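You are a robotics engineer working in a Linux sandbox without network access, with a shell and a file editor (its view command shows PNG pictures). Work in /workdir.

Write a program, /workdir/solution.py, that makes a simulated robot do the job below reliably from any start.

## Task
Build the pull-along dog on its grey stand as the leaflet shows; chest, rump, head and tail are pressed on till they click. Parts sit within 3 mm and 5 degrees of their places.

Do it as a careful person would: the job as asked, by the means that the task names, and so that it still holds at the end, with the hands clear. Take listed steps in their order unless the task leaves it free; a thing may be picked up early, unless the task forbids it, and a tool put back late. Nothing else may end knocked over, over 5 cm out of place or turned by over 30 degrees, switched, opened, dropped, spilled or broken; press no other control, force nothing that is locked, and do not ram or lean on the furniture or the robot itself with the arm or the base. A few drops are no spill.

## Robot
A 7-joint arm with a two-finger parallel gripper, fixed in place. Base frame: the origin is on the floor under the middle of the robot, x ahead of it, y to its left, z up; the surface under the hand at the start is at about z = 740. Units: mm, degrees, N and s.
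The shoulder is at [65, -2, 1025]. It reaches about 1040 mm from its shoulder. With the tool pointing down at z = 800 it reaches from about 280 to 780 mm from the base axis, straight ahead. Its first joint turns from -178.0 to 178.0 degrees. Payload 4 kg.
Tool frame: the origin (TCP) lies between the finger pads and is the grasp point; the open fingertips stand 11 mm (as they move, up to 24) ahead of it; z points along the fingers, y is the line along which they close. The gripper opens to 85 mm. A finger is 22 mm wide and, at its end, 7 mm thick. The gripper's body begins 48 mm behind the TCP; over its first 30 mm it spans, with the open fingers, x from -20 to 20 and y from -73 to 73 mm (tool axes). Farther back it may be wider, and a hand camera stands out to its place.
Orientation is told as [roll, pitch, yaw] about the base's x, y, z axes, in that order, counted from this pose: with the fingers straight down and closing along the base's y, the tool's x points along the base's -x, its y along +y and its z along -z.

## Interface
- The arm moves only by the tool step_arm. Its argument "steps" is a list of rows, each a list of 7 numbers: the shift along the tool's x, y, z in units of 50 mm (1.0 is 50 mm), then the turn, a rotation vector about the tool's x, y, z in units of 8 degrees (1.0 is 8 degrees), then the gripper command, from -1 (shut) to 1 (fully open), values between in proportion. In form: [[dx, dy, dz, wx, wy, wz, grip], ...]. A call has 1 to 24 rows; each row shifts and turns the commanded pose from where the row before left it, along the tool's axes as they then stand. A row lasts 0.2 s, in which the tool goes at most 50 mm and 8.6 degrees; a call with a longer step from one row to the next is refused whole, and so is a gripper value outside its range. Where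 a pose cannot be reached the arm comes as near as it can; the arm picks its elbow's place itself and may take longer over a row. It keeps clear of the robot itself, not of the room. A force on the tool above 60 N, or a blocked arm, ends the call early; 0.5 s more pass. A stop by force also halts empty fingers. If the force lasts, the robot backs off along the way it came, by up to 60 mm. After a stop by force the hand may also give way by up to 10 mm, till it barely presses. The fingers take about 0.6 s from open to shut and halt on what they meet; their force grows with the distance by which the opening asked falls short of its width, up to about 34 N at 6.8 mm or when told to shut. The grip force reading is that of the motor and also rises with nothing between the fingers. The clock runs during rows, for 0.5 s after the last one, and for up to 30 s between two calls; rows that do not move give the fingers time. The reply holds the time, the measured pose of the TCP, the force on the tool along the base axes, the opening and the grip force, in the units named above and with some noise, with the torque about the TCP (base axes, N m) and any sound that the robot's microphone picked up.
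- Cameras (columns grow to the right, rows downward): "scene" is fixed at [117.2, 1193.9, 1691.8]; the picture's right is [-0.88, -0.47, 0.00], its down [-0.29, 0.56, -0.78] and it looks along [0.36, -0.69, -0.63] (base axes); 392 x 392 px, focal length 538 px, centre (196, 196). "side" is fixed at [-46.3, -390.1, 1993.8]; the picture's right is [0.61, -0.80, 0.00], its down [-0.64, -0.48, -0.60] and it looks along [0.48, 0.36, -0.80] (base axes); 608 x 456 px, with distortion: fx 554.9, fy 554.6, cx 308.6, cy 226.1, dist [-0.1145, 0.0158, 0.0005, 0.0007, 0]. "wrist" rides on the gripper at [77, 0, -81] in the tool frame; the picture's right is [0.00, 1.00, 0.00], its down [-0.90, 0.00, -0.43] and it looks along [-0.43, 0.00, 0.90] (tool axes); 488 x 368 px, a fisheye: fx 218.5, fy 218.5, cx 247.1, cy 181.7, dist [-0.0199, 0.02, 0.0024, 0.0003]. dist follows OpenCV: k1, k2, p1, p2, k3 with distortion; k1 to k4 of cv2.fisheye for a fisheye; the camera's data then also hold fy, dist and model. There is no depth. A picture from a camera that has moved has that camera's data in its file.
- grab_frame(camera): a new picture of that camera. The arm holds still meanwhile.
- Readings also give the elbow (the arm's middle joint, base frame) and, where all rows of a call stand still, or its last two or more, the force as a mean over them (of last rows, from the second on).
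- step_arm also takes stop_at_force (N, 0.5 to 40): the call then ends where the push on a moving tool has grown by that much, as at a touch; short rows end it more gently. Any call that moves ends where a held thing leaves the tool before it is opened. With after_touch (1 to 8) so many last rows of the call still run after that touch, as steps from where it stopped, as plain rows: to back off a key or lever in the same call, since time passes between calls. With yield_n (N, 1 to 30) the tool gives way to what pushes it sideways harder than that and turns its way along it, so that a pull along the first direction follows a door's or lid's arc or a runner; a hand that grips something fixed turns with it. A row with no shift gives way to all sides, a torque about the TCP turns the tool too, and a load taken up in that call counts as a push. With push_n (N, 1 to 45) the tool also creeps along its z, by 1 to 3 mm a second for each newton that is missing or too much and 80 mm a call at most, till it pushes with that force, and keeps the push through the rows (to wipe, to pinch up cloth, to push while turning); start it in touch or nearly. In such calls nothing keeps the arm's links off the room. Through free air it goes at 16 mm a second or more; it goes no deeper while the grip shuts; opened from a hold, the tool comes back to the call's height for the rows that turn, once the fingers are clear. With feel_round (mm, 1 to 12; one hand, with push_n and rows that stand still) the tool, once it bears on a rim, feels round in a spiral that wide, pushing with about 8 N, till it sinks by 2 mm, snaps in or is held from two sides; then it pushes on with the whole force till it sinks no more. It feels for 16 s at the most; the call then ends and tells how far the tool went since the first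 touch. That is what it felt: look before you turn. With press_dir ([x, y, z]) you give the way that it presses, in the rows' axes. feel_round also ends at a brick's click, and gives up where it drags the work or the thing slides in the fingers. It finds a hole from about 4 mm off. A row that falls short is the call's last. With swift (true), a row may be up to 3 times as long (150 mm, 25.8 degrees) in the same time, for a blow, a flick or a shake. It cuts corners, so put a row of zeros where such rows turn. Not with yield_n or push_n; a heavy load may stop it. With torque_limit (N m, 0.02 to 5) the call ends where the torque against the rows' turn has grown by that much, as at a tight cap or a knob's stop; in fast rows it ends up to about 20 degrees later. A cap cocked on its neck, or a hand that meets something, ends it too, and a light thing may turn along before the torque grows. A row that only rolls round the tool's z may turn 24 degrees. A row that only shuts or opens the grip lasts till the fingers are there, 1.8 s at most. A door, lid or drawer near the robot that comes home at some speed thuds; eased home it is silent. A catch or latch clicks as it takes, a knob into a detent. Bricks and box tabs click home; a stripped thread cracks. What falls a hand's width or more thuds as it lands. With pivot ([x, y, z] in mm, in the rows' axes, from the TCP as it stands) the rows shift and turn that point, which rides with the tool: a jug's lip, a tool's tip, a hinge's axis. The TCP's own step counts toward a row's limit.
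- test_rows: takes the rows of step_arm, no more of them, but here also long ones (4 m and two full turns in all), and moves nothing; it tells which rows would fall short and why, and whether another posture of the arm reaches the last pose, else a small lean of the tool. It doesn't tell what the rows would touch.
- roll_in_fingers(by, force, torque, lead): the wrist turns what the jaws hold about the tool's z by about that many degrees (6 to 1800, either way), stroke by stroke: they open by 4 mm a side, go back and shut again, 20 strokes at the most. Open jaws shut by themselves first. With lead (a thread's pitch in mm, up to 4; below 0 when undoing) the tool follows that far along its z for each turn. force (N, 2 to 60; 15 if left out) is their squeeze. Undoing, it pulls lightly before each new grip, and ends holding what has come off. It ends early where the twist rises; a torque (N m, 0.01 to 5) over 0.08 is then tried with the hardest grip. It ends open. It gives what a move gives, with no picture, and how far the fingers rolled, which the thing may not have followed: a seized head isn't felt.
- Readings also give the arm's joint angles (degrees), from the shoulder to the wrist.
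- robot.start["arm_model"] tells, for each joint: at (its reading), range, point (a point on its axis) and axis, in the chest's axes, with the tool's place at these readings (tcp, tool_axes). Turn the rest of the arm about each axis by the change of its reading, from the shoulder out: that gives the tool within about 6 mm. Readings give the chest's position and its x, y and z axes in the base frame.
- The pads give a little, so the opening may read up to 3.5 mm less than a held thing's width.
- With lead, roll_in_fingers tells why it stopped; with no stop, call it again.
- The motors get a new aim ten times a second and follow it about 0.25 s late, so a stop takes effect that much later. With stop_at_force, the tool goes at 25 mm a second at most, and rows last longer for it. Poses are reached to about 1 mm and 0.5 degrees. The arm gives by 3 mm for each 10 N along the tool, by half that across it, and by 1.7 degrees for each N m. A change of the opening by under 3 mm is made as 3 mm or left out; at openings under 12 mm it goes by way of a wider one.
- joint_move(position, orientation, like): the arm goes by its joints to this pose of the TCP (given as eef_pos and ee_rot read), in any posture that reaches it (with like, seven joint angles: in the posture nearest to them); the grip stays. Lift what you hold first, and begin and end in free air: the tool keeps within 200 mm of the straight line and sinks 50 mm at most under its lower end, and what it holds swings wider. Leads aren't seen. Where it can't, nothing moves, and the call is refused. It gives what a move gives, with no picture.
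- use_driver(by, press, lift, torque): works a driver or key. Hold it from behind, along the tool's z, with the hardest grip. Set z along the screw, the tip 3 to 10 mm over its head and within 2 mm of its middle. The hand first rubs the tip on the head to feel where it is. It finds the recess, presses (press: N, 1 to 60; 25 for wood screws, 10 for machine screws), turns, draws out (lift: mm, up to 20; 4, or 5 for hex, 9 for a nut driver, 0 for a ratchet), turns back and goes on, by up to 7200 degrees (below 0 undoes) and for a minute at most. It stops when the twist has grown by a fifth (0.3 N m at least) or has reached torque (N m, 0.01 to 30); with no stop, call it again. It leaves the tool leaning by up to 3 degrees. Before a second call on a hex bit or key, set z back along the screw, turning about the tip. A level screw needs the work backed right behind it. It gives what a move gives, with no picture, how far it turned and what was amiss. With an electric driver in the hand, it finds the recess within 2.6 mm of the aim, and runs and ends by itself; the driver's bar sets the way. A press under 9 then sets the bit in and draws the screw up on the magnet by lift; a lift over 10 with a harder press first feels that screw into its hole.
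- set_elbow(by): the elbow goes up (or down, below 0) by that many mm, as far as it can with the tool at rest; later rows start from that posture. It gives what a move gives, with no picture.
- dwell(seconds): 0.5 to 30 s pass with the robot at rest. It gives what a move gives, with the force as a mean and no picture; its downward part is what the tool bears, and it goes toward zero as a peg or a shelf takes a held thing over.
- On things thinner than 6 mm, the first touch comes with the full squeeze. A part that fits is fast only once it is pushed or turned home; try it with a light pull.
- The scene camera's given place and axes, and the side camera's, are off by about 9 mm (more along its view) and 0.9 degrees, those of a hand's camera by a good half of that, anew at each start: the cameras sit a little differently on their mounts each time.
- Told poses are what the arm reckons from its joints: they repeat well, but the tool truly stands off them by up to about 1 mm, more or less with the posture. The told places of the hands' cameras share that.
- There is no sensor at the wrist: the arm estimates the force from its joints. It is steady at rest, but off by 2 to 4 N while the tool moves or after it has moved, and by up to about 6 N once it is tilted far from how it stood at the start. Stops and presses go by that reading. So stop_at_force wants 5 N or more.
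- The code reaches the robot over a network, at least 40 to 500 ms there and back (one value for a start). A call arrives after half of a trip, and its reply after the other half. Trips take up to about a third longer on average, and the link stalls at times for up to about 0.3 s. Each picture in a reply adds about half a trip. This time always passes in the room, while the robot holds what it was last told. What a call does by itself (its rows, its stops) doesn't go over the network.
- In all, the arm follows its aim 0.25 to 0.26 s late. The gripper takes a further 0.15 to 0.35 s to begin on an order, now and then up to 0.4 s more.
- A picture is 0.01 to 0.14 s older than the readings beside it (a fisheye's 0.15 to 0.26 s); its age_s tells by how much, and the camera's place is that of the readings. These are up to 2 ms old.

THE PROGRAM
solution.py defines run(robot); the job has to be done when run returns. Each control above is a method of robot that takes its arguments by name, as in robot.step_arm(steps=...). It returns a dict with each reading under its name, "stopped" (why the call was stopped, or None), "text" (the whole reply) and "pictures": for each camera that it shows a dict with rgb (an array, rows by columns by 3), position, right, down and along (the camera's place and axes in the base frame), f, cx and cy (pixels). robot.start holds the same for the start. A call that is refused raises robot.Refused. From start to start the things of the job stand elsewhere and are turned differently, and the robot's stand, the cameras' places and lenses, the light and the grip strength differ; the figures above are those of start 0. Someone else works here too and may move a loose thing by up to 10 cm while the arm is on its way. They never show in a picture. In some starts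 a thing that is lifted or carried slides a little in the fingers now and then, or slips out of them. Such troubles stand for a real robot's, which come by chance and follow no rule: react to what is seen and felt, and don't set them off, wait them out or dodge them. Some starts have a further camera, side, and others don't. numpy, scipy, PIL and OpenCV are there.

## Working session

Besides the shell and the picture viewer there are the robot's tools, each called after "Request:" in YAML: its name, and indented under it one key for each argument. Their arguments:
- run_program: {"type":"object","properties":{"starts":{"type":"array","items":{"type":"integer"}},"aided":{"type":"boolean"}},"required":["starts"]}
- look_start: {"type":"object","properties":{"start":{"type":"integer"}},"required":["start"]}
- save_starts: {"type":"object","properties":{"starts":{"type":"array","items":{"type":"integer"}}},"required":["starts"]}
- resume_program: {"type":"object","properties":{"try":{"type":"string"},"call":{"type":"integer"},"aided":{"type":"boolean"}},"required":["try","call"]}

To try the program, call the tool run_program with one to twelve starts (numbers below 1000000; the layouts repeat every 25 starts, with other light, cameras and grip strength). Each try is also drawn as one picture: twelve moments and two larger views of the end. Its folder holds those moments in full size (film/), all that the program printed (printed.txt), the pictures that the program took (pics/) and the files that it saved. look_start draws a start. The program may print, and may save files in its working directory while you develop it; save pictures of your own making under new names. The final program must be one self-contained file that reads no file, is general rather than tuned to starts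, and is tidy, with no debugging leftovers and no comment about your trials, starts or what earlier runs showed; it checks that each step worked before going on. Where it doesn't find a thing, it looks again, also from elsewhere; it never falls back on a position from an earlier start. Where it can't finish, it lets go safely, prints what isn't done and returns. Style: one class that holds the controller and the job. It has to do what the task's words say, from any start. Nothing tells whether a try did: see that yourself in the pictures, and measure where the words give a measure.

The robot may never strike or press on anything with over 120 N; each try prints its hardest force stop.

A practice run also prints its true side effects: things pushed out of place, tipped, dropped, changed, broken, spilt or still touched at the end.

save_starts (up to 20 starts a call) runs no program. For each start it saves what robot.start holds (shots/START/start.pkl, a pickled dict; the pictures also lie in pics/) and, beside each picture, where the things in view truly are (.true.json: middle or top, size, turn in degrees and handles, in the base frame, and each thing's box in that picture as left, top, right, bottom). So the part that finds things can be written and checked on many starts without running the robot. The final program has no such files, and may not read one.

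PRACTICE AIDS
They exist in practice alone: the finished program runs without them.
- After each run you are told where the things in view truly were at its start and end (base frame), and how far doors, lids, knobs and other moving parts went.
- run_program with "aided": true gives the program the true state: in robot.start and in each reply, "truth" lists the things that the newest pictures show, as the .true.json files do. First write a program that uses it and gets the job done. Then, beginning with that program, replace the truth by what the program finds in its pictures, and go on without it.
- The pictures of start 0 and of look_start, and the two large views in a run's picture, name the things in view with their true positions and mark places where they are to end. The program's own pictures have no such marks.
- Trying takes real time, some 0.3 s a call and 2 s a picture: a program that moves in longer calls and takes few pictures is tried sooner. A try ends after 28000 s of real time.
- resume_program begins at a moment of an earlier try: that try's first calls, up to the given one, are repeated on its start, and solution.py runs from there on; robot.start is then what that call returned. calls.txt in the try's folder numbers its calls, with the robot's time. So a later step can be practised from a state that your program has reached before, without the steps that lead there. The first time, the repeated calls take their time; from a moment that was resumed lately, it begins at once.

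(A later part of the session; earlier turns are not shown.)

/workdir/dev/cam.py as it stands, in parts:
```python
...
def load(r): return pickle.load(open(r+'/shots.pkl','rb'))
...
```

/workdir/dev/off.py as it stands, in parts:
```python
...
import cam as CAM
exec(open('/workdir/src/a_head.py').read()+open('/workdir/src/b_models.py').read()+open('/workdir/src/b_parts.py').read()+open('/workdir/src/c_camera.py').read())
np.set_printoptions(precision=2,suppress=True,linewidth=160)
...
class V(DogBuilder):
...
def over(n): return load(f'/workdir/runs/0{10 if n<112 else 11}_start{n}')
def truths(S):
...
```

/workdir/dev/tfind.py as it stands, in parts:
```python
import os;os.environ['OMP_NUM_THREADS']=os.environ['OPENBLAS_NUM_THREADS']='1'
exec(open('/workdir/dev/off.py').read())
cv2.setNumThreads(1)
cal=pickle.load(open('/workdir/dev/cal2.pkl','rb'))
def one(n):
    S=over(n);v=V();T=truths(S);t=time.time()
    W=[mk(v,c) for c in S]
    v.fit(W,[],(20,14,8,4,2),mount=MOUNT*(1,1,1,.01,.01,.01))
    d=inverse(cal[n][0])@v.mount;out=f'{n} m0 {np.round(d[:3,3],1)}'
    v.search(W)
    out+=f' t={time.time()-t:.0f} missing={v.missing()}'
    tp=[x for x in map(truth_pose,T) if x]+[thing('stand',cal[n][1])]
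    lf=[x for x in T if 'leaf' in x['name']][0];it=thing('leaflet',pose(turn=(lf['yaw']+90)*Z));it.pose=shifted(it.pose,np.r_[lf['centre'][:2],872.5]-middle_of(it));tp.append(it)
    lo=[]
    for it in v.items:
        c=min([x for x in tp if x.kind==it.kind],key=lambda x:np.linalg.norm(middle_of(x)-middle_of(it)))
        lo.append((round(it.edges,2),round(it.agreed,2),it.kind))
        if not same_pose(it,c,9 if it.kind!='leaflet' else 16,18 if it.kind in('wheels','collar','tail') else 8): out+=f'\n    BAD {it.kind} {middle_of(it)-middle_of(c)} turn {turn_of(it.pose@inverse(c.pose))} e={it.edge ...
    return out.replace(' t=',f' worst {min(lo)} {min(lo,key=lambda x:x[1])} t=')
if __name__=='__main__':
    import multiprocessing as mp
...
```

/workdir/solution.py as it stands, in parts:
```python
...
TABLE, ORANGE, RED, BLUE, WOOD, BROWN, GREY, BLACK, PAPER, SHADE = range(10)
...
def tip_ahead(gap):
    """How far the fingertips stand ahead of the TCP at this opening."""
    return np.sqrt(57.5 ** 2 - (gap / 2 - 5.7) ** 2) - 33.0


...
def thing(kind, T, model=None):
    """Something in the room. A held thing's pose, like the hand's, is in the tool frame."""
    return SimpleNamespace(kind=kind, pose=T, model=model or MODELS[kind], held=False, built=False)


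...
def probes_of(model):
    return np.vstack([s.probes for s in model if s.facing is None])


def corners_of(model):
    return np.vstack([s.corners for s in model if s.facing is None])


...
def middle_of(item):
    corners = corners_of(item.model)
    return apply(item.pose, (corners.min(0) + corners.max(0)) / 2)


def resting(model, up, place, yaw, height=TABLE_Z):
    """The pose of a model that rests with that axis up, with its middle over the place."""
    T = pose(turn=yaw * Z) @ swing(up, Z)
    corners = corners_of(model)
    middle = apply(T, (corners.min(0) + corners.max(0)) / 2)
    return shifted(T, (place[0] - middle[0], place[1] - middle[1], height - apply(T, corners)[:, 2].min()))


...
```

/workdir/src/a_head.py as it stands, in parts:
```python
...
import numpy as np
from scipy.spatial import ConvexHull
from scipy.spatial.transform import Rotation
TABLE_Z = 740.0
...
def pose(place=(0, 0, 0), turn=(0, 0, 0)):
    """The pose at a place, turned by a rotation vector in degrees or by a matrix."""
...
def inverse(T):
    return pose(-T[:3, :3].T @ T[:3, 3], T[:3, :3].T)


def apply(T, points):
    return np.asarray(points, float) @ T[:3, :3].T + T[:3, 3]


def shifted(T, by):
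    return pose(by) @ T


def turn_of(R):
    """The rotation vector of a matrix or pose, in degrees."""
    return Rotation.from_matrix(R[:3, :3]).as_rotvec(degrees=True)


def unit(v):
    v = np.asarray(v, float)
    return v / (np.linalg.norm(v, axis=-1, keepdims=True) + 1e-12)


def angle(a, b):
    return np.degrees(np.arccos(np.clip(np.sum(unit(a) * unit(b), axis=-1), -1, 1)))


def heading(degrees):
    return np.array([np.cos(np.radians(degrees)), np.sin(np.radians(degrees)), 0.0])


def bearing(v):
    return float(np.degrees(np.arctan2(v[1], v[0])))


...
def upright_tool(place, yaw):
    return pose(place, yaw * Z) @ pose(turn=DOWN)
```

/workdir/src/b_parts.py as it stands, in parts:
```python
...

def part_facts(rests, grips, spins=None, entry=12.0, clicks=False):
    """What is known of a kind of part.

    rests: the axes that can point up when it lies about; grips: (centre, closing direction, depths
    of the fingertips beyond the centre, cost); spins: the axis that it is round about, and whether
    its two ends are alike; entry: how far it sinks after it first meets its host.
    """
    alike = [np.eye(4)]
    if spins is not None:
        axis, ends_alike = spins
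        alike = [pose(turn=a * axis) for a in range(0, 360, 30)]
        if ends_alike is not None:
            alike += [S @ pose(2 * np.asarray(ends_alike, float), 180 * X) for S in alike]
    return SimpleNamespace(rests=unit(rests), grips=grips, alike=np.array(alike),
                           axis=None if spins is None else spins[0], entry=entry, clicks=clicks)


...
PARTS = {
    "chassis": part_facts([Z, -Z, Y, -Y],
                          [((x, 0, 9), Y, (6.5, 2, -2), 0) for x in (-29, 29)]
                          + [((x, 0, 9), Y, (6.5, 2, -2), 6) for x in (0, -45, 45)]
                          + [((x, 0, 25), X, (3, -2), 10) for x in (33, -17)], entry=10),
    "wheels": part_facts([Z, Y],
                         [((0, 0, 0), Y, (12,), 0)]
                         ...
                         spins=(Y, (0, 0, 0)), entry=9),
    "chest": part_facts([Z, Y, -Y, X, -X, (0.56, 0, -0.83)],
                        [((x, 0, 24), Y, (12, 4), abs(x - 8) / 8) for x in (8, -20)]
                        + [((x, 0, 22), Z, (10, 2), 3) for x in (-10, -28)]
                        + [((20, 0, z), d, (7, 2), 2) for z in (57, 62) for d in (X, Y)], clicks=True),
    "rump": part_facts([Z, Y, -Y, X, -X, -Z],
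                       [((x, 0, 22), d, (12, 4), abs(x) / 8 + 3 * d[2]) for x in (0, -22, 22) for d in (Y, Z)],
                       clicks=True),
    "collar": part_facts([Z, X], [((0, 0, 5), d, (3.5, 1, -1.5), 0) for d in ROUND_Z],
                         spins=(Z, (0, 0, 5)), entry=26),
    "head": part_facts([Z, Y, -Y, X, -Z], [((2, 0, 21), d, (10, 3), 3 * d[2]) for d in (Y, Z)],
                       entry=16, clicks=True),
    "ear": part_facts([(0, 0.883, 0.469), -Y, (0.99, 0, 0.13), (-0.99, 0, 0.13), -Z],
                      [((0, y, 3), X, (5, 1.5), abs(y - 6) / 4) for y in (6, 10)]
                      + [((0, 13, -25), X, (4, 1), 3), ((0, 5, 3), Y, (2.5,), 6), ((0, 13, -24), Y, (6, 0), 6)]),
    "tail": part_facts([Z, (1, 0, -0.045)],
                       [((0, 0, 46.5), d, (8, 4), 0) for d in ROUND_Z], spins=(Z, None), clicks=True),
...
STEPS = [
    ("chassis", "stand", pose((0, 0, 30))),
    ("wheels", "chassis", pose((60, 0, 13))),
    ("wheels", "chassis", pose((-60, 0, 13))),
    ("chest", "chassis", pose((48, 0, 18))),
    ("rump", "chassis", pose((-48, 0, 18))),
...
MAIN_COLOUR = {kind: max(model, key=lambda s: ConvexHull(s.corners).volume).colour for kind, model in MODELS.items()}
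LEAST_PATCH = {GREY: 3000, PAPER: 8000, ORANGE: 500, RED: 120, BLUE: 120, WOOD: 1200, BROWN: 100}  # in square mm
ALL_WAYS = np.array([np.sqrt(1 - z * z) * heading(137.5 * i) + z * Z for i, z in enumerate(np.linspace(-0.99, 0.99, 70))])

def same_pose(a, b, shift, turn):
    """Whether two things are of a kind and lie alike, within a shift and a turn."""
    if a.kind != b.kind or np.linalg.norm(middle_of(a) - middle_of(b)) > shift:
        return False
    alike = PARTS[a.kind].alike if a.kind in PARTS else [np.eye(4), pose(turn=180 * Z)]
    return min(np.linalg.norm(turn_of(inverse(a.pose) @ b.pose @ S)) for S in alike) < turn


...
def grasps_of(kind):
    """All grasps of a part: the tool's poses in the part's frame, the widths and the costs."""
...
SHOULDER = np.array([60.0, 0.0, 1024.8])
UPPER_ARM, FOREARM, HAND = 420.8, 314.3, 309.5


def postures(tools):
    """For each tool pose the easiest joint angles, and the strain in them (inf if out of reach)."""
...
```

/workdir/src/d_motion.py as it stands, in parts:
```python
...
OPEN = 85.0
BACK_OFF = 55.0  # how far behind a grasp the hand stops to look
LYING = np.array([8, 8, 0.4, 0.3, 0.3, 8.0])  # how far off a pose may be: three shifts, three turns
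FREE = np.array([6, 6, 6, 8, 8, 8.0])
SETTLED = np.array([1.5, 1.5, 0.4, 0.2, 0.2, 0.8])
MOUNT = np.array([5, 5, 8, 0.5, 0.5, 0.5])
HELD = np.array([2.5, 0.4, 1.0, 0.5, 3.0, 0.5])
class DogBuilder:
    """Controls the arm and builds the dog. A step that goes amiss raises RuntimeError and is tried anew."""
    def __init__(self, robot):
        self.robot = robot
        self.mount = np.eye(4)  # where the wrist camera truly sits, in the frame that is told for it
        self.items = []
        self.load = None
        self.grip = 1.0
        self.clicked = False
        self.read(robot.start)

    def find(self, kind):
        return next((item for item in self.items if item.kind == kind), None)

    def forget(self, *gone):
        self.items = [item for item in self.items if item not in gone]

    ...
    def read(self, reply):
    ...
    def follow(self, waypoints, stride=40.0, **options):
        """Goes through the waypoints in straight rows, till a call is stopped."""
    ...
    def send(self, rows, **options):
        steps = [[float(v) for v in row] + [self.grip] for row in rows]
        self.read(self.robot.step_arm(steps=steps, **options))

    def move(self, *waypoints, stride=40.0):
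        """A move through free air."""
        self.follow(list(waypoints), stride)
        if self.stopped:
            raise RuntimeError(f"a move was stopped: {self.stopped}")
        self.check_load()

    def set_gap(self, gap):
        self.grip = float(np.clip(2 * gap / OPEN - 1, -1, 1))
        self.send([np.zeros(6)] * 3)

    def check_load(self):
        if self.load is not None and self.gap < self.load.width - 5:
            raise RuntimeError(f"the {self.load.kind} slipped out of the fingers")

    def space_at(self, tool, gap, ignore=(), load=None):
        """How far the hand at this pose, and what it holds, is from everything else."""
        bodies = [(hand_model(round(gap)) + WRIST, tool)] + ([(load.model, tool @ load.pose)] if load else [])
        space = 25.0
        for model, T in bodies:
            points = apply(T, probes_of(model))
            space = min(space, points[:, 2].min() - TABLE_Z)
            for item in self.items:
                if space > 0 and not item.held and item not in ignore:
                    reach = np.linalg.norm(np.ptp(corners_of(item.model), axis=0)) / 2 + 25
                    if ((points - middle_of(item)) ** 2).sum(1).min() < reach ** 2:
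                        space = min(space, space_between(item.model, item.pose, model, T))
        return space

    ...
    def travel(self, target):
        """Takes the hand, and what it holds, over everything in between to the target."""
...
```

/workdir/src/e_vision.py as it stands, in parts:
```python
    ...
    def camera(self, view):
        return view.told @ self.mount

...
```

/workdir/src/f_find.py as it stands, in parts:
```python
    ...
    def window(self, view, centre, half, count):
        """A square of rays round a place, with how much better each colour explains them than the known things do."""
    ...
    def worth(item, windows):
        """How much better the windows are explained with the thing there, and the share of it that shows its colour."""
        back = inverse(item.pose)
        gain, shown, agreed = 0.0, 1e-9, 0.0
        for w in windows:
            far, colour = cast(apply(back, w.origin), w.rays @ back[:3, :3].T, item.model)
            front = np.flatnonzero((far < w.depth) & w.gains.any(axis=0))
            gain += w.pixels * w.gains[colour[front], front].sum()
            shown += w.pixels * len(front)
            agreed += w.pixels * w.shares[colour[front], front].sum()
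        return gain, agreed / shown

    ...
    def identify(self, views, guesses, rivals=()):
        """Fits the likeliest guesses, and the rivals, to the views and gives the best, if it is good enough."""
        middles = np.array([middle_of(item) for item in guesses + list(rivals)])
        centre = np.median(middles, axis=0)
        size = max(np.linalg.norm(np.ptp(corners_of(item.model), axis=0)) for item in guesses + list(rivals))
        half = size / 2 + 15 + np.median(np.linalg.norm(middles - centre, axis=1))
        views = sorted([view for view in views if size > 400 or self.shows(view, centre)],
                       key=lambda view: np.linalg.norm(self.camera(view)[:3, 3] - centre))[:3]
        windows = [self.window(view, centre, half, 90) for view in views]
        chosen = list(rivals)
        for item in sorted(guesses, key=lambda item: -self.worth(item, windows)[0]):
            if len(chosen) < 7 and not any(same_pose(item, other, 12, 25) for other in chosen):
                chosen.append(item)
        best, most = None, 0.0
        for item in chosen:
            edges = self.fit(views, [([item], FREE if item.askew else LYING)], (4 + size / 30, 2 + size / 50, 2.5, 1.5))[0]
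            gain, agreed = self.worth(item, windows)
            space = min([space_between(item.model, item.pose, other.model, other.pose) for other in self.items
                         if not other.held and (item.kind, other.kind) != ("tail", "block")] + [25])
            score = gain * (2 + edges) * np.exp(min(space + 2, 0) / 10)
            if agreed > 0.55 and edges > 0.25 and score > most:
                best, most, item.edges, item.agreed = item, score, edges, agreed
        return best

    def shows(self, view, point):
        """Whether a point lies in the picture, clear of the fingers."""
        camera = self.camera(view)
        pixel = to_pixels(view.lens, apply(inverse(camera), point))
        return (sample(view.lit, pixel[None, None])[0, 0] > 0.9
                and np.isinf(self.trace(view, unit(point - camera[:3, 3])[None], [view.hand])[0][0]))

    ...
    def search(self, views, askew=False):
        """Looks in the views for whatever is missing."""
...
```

```bash
cd /workdir
python - <<'E'
p='src/f_find.py';s=open(p).read()
s=s.replace("agreed > 0.55 and edges > 0.25","agreed > 0.42 and edges > 0.25")
s=s.replace("gain, shown, agreed = 0.0, 1e-9, 0.0","gain, shown, agreed = 0.0, 8.0, 8.0")
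s+='''    def loose(self, kind=None):
        return [item for item in self.items
                if item.kind in PARTS and kind in (None, item.kind) and not item.built and not item.held]

    def reidentify(self, views, part, askew=False):
        """Finds a part anew where it was thought to be; it stays the same thing if it lies much as before."""
        self.forget(part)
        middle = middle_of(part)
        view = min(views, key=lambda view: np.linalg.norm(self.camera(view)[:3, 3] - middle))
        ray = unit(middle - self.camera(view)[:3, 3])
        guesses = self.guesses(part.kind, view, ray, False) + (self.guesses(part.kind, view, ray, True) if askew else [])
        found = self.identify(views, guesses, [part])
        self.items += [found] if found else []
        return found

    def review(self, views):
        """Checks the loose things against new views. Tells whether any had left its place."""
        moved = []
        for item in self.loose() + [item for item in self.items if item.kind == "block"]:
            middle = middle_of(item)
            near = [view for view in views
                    if self.shows(view, middle) and np.linalg.norm(self.camera(view)[:3, 3] - middle) < 520]
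            self.forget(item)
            size = np.linalg.norm(np.ptp(corners_of(item.model), axis=0))
            if self.worth(item, [self.window(view, middle, size / 2, 40) for view in near])[1] < LEAST_AGREED[item.kind]:
                moved.append(item)
            else:
                self.items.append(item)
        self.search(views)
        return bool(moved)

    def survey(self, radius=600.0, side=90):
        """Looks over the whole table from above."""
        self.set_gap(OPEN)
        views = []
        for azimuth in sorted((38, 17, -4, -25, -46), reverse=self.tool[1, 3] > 0):
            self.travel(upright_tool(radius * heading(azimuth) + 1020 * Z, azimuth + side))
            views.append(self.look())
        if self.find("stand") is None:
            self.fit(views, [], (20, 14, 8, 4, 2), mount=MOUNT * (1, 1, 1, 0.01, 0.01, 0.01))
        self.review(views)
        return views

    def look_round(self, point, distance, yaws=(90, 180, 270)):
        """Close views of a point from several sides."""
        self.set_gap(OPEN)
        azimuth, views = bearing(point), []
        lean = pose(turn=np.clip((np.hypot(*point[:2]) - 640) / 6, 0, 45) * heading(azimuth - 90))
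        for yaw in sorted(yaws, reverse=self.joints[6] > 0):
            for further, tilt in itertools.product((0, 60), (-15, 0, 20)):
                tool = lean @ upright_tool((0, 0, 0), azimuth + yaw) @ pose(turn=tilt * Y)
                tool = shifted(tool, point - apply(tool, CAMERA_PLACE + (distance + further) * CAMERA_AXIS))
                if postures(tool[None])[1][0] < 8 and self.space_at(tool, OPEN) > 20:
                    self.travel(tool)
                    views.append(self.look())
                    break
        return views

    def calibrate(self, views):
        """Fits the stand, and the camera's seat on its mount, to views from all sides."""
        stand = self.find("stand")
        views = views + self.look_round(middle_of(stand), 220)
        if self.fit(views, [([stand], LYING * (1, 1, 0.3, 0.2, 0.2, 1))], (8, 5, 3, 2, 1.5, 1.5), mount=MOUNT)[0] < 0.5:
            self.forget(stand)
            raise RuntimeError("the stand was not seen well")
        if stand.pose[1, 0] < 0:
            stand.pose = stand.pose @ pose(turn=180 * Z)  # the dog faces the robot's left
        stand.built = True
        for item in self.items:
            if item is not stand:
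                self.fit(views, [([item], LYING / 2)], (3, 2))

'''
open(p,'w').write(s)
p='src/b_parts.py';s=open(p).read()
s=s.replace("ALL_WAYS =","LEAST_AGREED = {kind: 0.35 if colour in (BROWN, RED, BLUE) else 0.6 for kind, colour in MAIN_COLOUR.items()}\nALL_WAYS =")
s=s.replace("def part_facts(rests, grips,","def part_facts(rests, steady, grips,").replace("rests=unit(rests), grips","rests=unit(rests), steady=steady, grips")
s=s.replace("rests: the axes that can point up when it lies about; grips:","rests: the axes that can point up when it lies about, the first `steady` of them safely; grips:")
s=s.replace('part_facts([Z, -Z, Y, -Y],','part_facts([Z, -Z, Y, -Y], 1,').replace('part_facts([Z, Y],','part_facts([Z, Y], 1,')
s=s.replace('(0.56, 0, -0.83)],','(0.56, 0, -0.83)], 5,').replace('part_facts([Z, Y, -Y, X, -X, -Z],','part_facts([Z, Y, -Y, X, -X, -Z], 6,')
s=s.replace('part_facts([Z, X], ','part_facts([Z, X], 1, ').replace('part_facts([Z, Y, -Y, X, -Z], ','part_facts([Z, Y, -Y, X, -Z], 5, ')
s=s.replace('[(0, 0.883, 0.469), -Y, (0.99, 0, 0.13), (-0.99, 0, 0.13), -Z],','[(0, 0.883, 0.469), -Y, -Z, (0.99, 0, 0.13), (-0.99, 0, 0.13)], 3,')
s=s.replace('part_facts([Z, (1, 0, -0.045)],','part_facts([(1, 0, -0.045), -Z], 1,')
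s=s.replace("[((x, 0, 24), Y, (12, 4), abs(x - 8) / 8) for x in (8, -20)]","[((x, 0, 28), Y, (8, 2), abs(x - 8) / 8) for x in (8, -20)]")
s=s.replace("[((x, 0, 22), d, (12, 4), abs(x) / 8 + 3 * d[2]) for x in (0, -22, 22) for d in (Y, Z)],","[((x, 0, z), d, (8, 2), abs(x) / 8 + 3 * d[2]) for x in (0, -22, 22) for z, d in ((28, Y), (22, Z))],")
s=s.replace("UPPER_ARM, FOREARM, HAND = 420.8, 314.3, 309.5","UPPER_ARM, FOREARM, HAND = 420.8, 314.3, 309.5\nCAMERA_PLACE, CAMERA_AXIS = np.array([77.0, 0.0, -81.0]), np.array([-0.43, 0.0, 0.9])")
open(p,'w').write(s)
p='src/d_motion.py';s=open(p).read()
s=s.replace("points[:, 2].min() - TABLE_Z)","points[:, 2].min() - TABLE_Z + 3)")
s=s.replace("        self.clicked = False\n","        self.clicked = False\n        self.setbacks = 0\n        self.chance = np.random.default_rng(0)\n")
open(p,'w').write(s)
E
cat > src/g_plan.py <<'E'
    # ------------------------------------------------------------ choosing grasps

    def free_spots(self, part):
        """Two roomy places on the table, in easy reach and not far from the part."""
        stand = self.find("stand")
        here = middle_of(part) if not part.held else self.tool[:3, 3]
        spots = np.array([r * heading(a) for r in range(400, 660, 25) for a in range(-56, 57, 3)])
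        spots = spots[(spots[:, 0] > stand.pose[0, 3] - 270) & (np.abs(spots[:, 1] - stand.pose[1, 3]) < 520)]
        room = np.full(len(spots), np.linalg.norm(np.ptp(corners_of(part.model), axis=0)) / 2 + 90)
        for item in self.items:
            if item is not part:
                apart = cKDTree(apply(item.pose, probes_of(item.model))[:, :2]).query(spots[:, :2])[0]
                room = np.minimum(room, apart - (35 if item is stand else 0))
        merit = room - 0.06 * np.linalg.norm((spots - here)[:, :2], axis=1) - 0.1 * np.abs(np.hypot(*spots.T[:2]) - 510)
        first = spots[np.argmax(merit)]
        return first, spots[np.argmax(merit - 99 * (np.linalg.norm(spots - first, axis=1) < 130))]

    def resting_poses(self, part):
        facts = PARTS[part.kind]
        return [resting(part.model, up, spot, yaw) for spot in self.free_spots(part)
                for up in facts.rests[:facts.steady] for yaw in range(0, 360, 20)]

    @staticmethod
    def grasp_costs(kind, poses, ease):
        """What each grasp costs with the part at each pose; `ease` is the hand's tilt that costs 1."""
        grasps, widths, costs = grasps_of(kind)
        tools = np.reshape(poses, (-1, 1, 4, 4)) @ grasps
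        x, y, z, height = np.moveaxis(tools[..., 2, :], -1, 0)
        tilt = np.degrees(np.arccos(np.clip(-z, -1, 1)))
        tips = height + z * tip_ahead(widths) - 11 * np.abs(x) - (widths / 2 + 7) * np.abs(y)
        likely = (tilt < 63) & (tips > TABLE_Z + 1.2) & (height + 90 * x - 70 * z > TABLE_Z)
        total = np.full(tilt.shape, np.inf)
        total[likely] = postures(tools[likely])[1] + (tilt[likely] / ease) ** 2
        return total + costs

    def crowding(self, tool, width, part):
        """What it costs to take or leave a part with the hand there: inf where the hand has no room."""
        back, up = tool @ pose(-BACK_OFF * Z), shifted(tool, 40 * Z)
        space = 8.0
        for T, gap in ((tool, width), (tool, width + 8), (tool @ pose(-20 * Z), width + 8),
                       (shifted(tool, 20 * Z), width), (up, width), (back, OPEN)):
            space = min(space, self.space_at(T, min(gap, OPEN), [part]) - (6 if T is back else 0))
            if space < 1:
                return np.inf
        return (8 - space) ** 2 / 8 + postures(np.array([back, up]))[1].max() / 2

    def plan(self, part, goals):
        """The next grasp for a part, its width, where to put the part then, and whether that is a goal.

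        The cheapest chain of grasps and resting poses is checked for room, link by link, till one holds.
        """
        grasps, widths, _ = grasps_of(part.kind)
        rests = self.resting_poses(part)
        poses = [part.pose] + rests + goals
        costs = np.vstack([self.grasp_costs(part.kind, [part.pose] + rests, 22), self.grasp_costs(part.kind, goals, 11)])
        costs += 3 * self.setbacks * self.chance.random(len(grasps))
        between, checked, known = slice(1, len(rests) + 1), set(), {}
        for _ in range(1500):
            after = np.r_[np.full(len(rests) + 1, np.inf), np.zeros(len(goals))]
            onward = (costs + after[:, None]).min(0)
            for _ in range(3):
                after[between] = REGRASP + (costs[between] + onward).min(1)
                onward = (costs + after[:, None]).min(0)
            if np.isinf(costs[0] + onward).all():
                break
            chain, at = [], 0
            while at <= len(rests):
                grasp = np.argmin(costs[at] + onward)
                chain += [(at, grasp), (at := np.argmin(costs[:, grasp] + after), grasp)]
            if checked.issuperset(chain):
                at, grasp = chain[1]
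                return grasps[grasp], widths[grasp], poses[at], at > len(rests)
            for at, grasp in set(chain) - checked:
                tool = poses[at] @ grasps[grasp]
                key = (tool.round(1) + 0.0).tobytes()
                known[key] = known[key] if key in known else self.crowding(tool, widths[grasp], part)
                costs[at, grasp] += known[key]
                checked.add((at, grasp))
        return None

E
cat > src/h_job.py <<'E'
    # ------------------------------------------------------------ handling parts

    def take(self, part, grasp, width):
        """Grips a part, from just behind its grasp, and lifts it."""
        tool = part.pose @ grasp
        gaps = [min(width + extra, OPEN) for extra in (24, 16, 12)]
        self.set_gap(next((gap for gap in gaps if self.space_at(tool, gap, [part]) > 4), min(width + 8, OPEN)))
        self.move(tool @ pose(-38 * Z))
        self.follow([tool], 10, stop_at_force=10)
        if self.stopped:
            raise RuntimeError(f"the hand met something on its way to the {part.kind}")
        self.set_gap(0)
        if not width - 5 < self.gap < width + 3:
            raise RuntimeError(f"the {part.kind} is not between the fingers")
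        part.pose = inverse(self.tool) @ part.pose
        part.held, part.askew, part.width, self.load = True, False, width, part
        self.move(shifted(self.tool, 40 * Z), stride=15)

    def release(self):
        """Opens the fingers a little and draws them back."""
        part = self.load
        part.pose, part.held, self.load = self.tool @ part.pose, False, None
        self.set_gap(min(part.width + 8, OPEN))
        self.move(self.tool @ pose(-BACK_OFF * Z), stride=20)
        self.set_gap(OPEN)

    def measure_load(self, others=()):
        """Measures how the part sits in the fingers, and the things it is to meet, in one picture."""
        view = self.look()
        self.check_load()
        edges = self.fit([view], [([self.load], HELD)] + ([(others, SETTLED)] if others else []))
        return edges

    def put_down(self, target):
        part = self.load
        self.travel(shifted(target @ inverse(part.pose), 30 * Z))
        self.measure_load()
        aim = target @ inverse(part.pose)
        self.move(shifted(aim, 10 * Z))
        self.follow([shifted(aim, -0.5 * Z)], 5, stop_at_force=6)
        self.release()
        part.pose = target

    def fetch(self, kind, goals, part=None):
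        """Takes a part in a grasp that suits one of the goals, regrasping it as needed. Gives that goal."""
        for _ in range(10):
            part = part if part in self.items else self.choose(kind)
            step = self.plan(part, goals)
            if step is None:
                raise RuntimeError(f"there is no grasp for the {kind}")
            grasp, width, target, final = step
            self.set_gap(OPEN)
            self.travel(part.pose @ grasp @ pose(-BACK_OFF * Z))
            before, view = thing(kind, part.pose), self.look()
            if self.reidentify([view], part) is not part or not same_pose(part, before, 6, 8):
                self.review([view])
                continue
            self.take(part, grasp, width)
            if final:
                return target
            self.put_down(target)
        raise RuntimeError(f"the {kind} could not be brought into a fitting grasp")

    def choose(self, kind):
        if not self.loose(kind):
            self.survey()
        if not self.loose(kind):
            raise RuntimeError(f"the {kind} was not found")
        return min(self.loose(kind), key=lambda item: np.linalg.norm(middle_of(item) - self.find("stand").pose[:3, 3]))

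    def insert(self, host, place):
        """Lines the held part up over its place and pushes it in."""
        part, facts = self.load, PARTS[self.load.kind]
        hover = (facts.entry + 8) * Z
        self.travel(shifted(host.pose @ place @ inverse(part.pose), hover + 10 * Z))
        for _ in range(3):
            self.measure_load([host])
            aim = host.pose @ place @ inverse(part.pose)
            if np.linalg.norm(aim[:3, 3] + hover - self.tool[:3, 3]) < 1.5:
                break
            self.move(shifted(aim, hover))
        self.clicked = False
        self.follow([shifted(aim, -1 * Z)], 4, stop_at_force=8)
        down = self.tool[:3, :3].T @ -Z
        self.note("short", self.tool[:3, 3] - aim[:3, 3])
        if self.tool[2, 3] - aim[2, 3] > facts.entry - 4:
            self.send([np.zeros(6)] * 3, push_n=10, feel_round=4, press_dir=down.tolist())
            self.note("short", self.tool[:3, 3] - aim[:3, 3])
        if facts.clicks and not self.clicked:
            self.send([np.zeros(6)] * 8, push_n=30, press_dir=down.tolist())
            self.note("short", self.tool[:3, 3] - aim[:3, 3])
        self.release()
        part.pose = host.pose @ place
        part.built = True
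        view = self.look()
        edges = self.fit([view], [([part], FREE / 2), ([host], SETTLED)])
        off = inverse(host.pose @ place) @ part.pose
        self.note("seat", off[:3, 3], turn_of(off), np.array(edges))

    def build(self):
        self.calibrate(self.survey())
        for kind, host, place in STEPS:
            host = self.find(host)
            target = self.fetch(kind, list(host.pose @ place @ PARTS[kind].alike))
            self.insert(host, inverse(host.pose) @ target)


def run(robot):
    DogBuilder(robot).build()
E
sed -i 's/from scipy.spatial import ConvexHull/from scipy.spatial import ConvexHull, cKDTree/' src/a_head.py
sed -i 's/^BACK_OFF = /REGRASP = 12.0  # the cost of putting a part down and taking it anew\nBACK_OFF = /' src/d_motion.py
cat > dev/wrap.py <<'E'


# ---- development wrapper
import pickle, time, traceback, re
np.set_printoptions(precision=1, suppress=True, linewidth=200)
LOG = open('log.txt', 'w'); SHOTS = []
class Spy:
    def __init__(s, robot): s.r = robot; s.start = robot.start; s.Refused = robot.Refused; s.n = 0; s.t = 0; s.truth = None
    def __getattr__(s, name):
        f = getattr(s.r, name)
        def call(**k):
            o = f(**k); s.n += 1; s.t = o.get('t', s.t); s.truth = o.get('truth', s.truth)
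            opts = {a: (np.round(b, 2).tolist() if a == 'press_dir' else b) for a, b in k.items() if a not in ('steps', 'position', 'orientation', 'like', 'camera', 'seconds')}
            extra = [l for l in o['text'].split('\n') if not re.match(r'(t|eef_pos|ee_rot|force|ft_torque|finger_gap|gripper_force|joint angles|elbow|chest position|chest axes):', l) and l.strip()]
            if name != 'grab_frame' and (opts or extra or name == 'joint_move' or VERBOSE):
                log(f"    {name}{len(k.get('steps', ''))} {opts} p={o['eef_pos']} F={o['force']} gap={o['finger_gap']} gf={o['gripper_force']}", ' | '.join(extra)[:300])
            return o
        return call
VERBOSE = False
def log(*a):
    print(f'[{SPY.n} {SPY.t:.0f}s]', *a, file=LOG, flush=True)
def brief(x):
    if isinstance(x, SimpleNamespace) and hasattr(x, 'kind'): return f"{x.kind}@{middle_of(x)}" + (f" e={x.edges:.2f} a={x.agreed:.2f}" if hasattr(x, 'edges') else '')
    if isinstance(x, np.ndarray) and x.shape == (4, 4): return f"T({x[:3,3]} z={np.round(x[:3,2]*100).astype(int)} x={np.round(x[:3,0]*100).astype(int)})"
    if isinstance(x, (list, tuple)): return '[' + ' '.join(brief(y) for y in x[:4]) + ']' if len(x) < 5 else f'[{len(x)}]'
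    if isinstance(x, SimpleNamespace): return 'v'
    if isinstance(x, float): return f'{x:.2f}'
    return str(x)
class Dev(DogBuilder):
    def note(s, *a): log('  ', *a)
    def look(s):
        v = DogBuilder.look(s)
        p = dict(v.lens); p['rgb'] = cv2.imencode('.png', p['rgb'])[1]
        p.update(tcp=s.tool[:3, 3], R=s.tool[:3, :3], gap=s.gap, truth=SPY.truth, call=SPY.n, mount=s.mount.copy(),
                 items=[(i.kind, i.pose.copy(), i.held, i.built, i.askew) for i in s.items])
        pickle.dump(p, PK); PK.flush(); SHOTS.append(0); log('   shot', len(SHOTS) - 1, brief(s.tool), 'q', s.joints.round().astype(int))
        return v
def traced(name, before):
    f = getattr(DogBuilder, name)
    def g(s, *a, **k):
        if before: log(name, *map(brief, a))
        t = time.process_time(); r = f(s, *a, **k)
        if not before: log(' ', name, *map(brief, a), '->', brief(r), f'{time.process_time()-t:.1f}s')
        return r
    setattr(Dev, name, g)
for nm in 'survey calibrate fetch take put_down insert release straighten set_aside recover inspect press_home'.split():
    if hasattr(DogBuilder, nm): traced(nm, True)
for nm in 'plan reidentify measure_load review'.split(): traced(nm, False)
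def run(robot):
    global SPY, PK
    SPY = Spy(robot); PK = open('views.pkl', 'wb'); b = Dev(SPY)
    try: b.build()
    except Exception: log(traceback.format_exc()); print(traceback.format_exc()[-500:])
    log('mount', b.mount[:3, 3], turn_of(b.mount), 'cpu', time.process_time())
    for i in b.items: log('item', brief(i), i.built)
E
cat > build.sh <<'E'
#!/bin/bash
cd /workdir; cat src/[a-h]_*.py > solution.py
[ "$1" = final ] || cat dev/wrap.py >> solution.py
python -c "import ast;ast.parse(open('/workdir/solution.py').read())"
E
chmod +x build.sh; ./build.sh
cat > dev/tplan.py <<'E'
import os;os.environ['OMP_NUM_THREADS']=os.environ['OPENBLAS_NUM_THREADS']='1'
exec(open('/workdir/dev/off.py').read())
cal=pickle.load(open('/workdir/dev/cal2.pkl','rb'))
def one(n):
    v=V();v.setbacks=0;v.chance=np.random.default_rng(0);T=truths(over(n));v.tool=np.eye(4)
    v.items=[x for x in map(truth_pose,T) if x]+[thing('stand',cal[n][1])]
    for it in v.items:
        if it.kind=='wheels': it.pose=resting(it.model,Z,middle_of(it),bearing(it.pose[:3,0]))
        if it.kind=='ear' and middle_of(it)[2]>750: it.pose=resting(it.model,PARTS['ear'].rests[0],(450,400),0)
    lf=[x for x in T if 'leaf' in x['name']][0];it=thing('leaflet',pose(turn=(lf['yaw']+90)*Z));it.pose=shifted(it.pose,np.r_[lf['centre'][:2],872.5]-middle_of(it));v.items.append(it)
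    out=f'{n}';t=time.time()
    for kind,host,place in STEPS:
        host=v.find(host);part=v.choose(kind);out+=f' | {kind[:4]}'
        for k in range(5):
            st=v.plan(part,list(host.pose@place@PARTS[kind].alike))
            if st is None: out+=' NONE';part.pose=host.pose@place;break
            g,w,tg,fin=st;tl=lambda P:round(angle((P@g)[:3,2],-Z))
            out+=f' {w:.0f}:{tl(part.pose)}>{tl(tg)}';part.pose=tg
            if fin: break
        part.built=True
    return out+f' t={time.time()-t:.0f}'
if __name__=='__main__':
    import multiprocessing as mp
    ns=[int(a) for a in sys.argv[1:]] or range(100,124)
    with mp.Pool(2) as p:
        for o in p.imap(one,ns): print(o,flush=True)
E
python dev/tplan.py 100 109 104 119
```

```text
100 | chas 40:0>0 | whee NONE | whee 70:30>0 | ches 14:45>45 40:0>0 | rump 40:0>0 | coll NONE | head 40:15>15 | ear 21:2>2 20:47>15 | ear 21:2>2 19:62>0 | tail 18:0>0 t=8
109 | chas 40:0>0 | whee 8:0>0 70:0>0 | whee 70:30>0 | ches 14:0>0 14:45>45 40:0>0 | rump 40:0>0 | coll 38:0>0 | head 40:0>0 | ear 21:13>13 20:47>15 | ear 21:11>13 19:62>0 | tail 18:0>0 t=8
104 | chas 40:15>15 | whee 70:0>0 | whee 70:0>0 | ches 14:45>45 40:0>0 | rump 40:0>0 | coll 38:0>0 | head NONE | ear 21:2>2 20:47>15 | ear 21:13>13 19:62>0 | tail 18:0>0 t=3
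119 | chas 40:0>0 | whee 70:0>0 | whee 70:0>0 | ches 14:45>45 40:0>0 | rump 40:0>0 | coll 38:0>0 | head 40:15>15 | ear 22:28>28 20:47>15 | ear 19:62>0 | tail 18:30>30 t=2
```

```bash
cd /workdir; ls; wc -l src/* dev/*.py; cat build.sh
```

```text
build.sh
dev
pics
runs
shots
solution.py
src
start0
    79 src/a_head.py
   187 src/b_models.py
   144 src/b_parts.py
    61 src/c_camera.py
   143 src/d_motion.py
   167 src/e_vision.py
   210 src/f_find.py
    80 src/g_plan.py
   109 src/h_job.py
    38 dev/ba.py
    34 dev/base.py
    60 dev/cam.py
    22 dev/cik.py
     9 dev/closeups.py
    10 dev/collect.py
    27 dev/kin.py
    10 dev/mont.py
    45 dev/off.py
    72 dev/pfit.py
    14 dev/sheet.py
    19 dev/stats.py
    22 dev/stats2.py
    15 dev/stats3.py
    11 dev/t1.py
    15 dev/t2.py
    14 dev/t3.py
    10 dev/t4.py
    15 dev/t5.py
    17 dev/t6.py
    20 dev/t7.py
     8 dev/t8.py
    10 dev/t9.py
    11 dev/tab.py
    24 dev/tfind.py
    26 dev/tplan.py
    55 dev/wrap.py
  1813 total
#!/bin/bash
cd /workdir; cat src/[a-h]_*.py > solution.py
[ "$1" = final ] || cat dev/wrap.py >> solution.py
python -c "import ast;ast.parse(open('/workdir/solution.py').read())"
```

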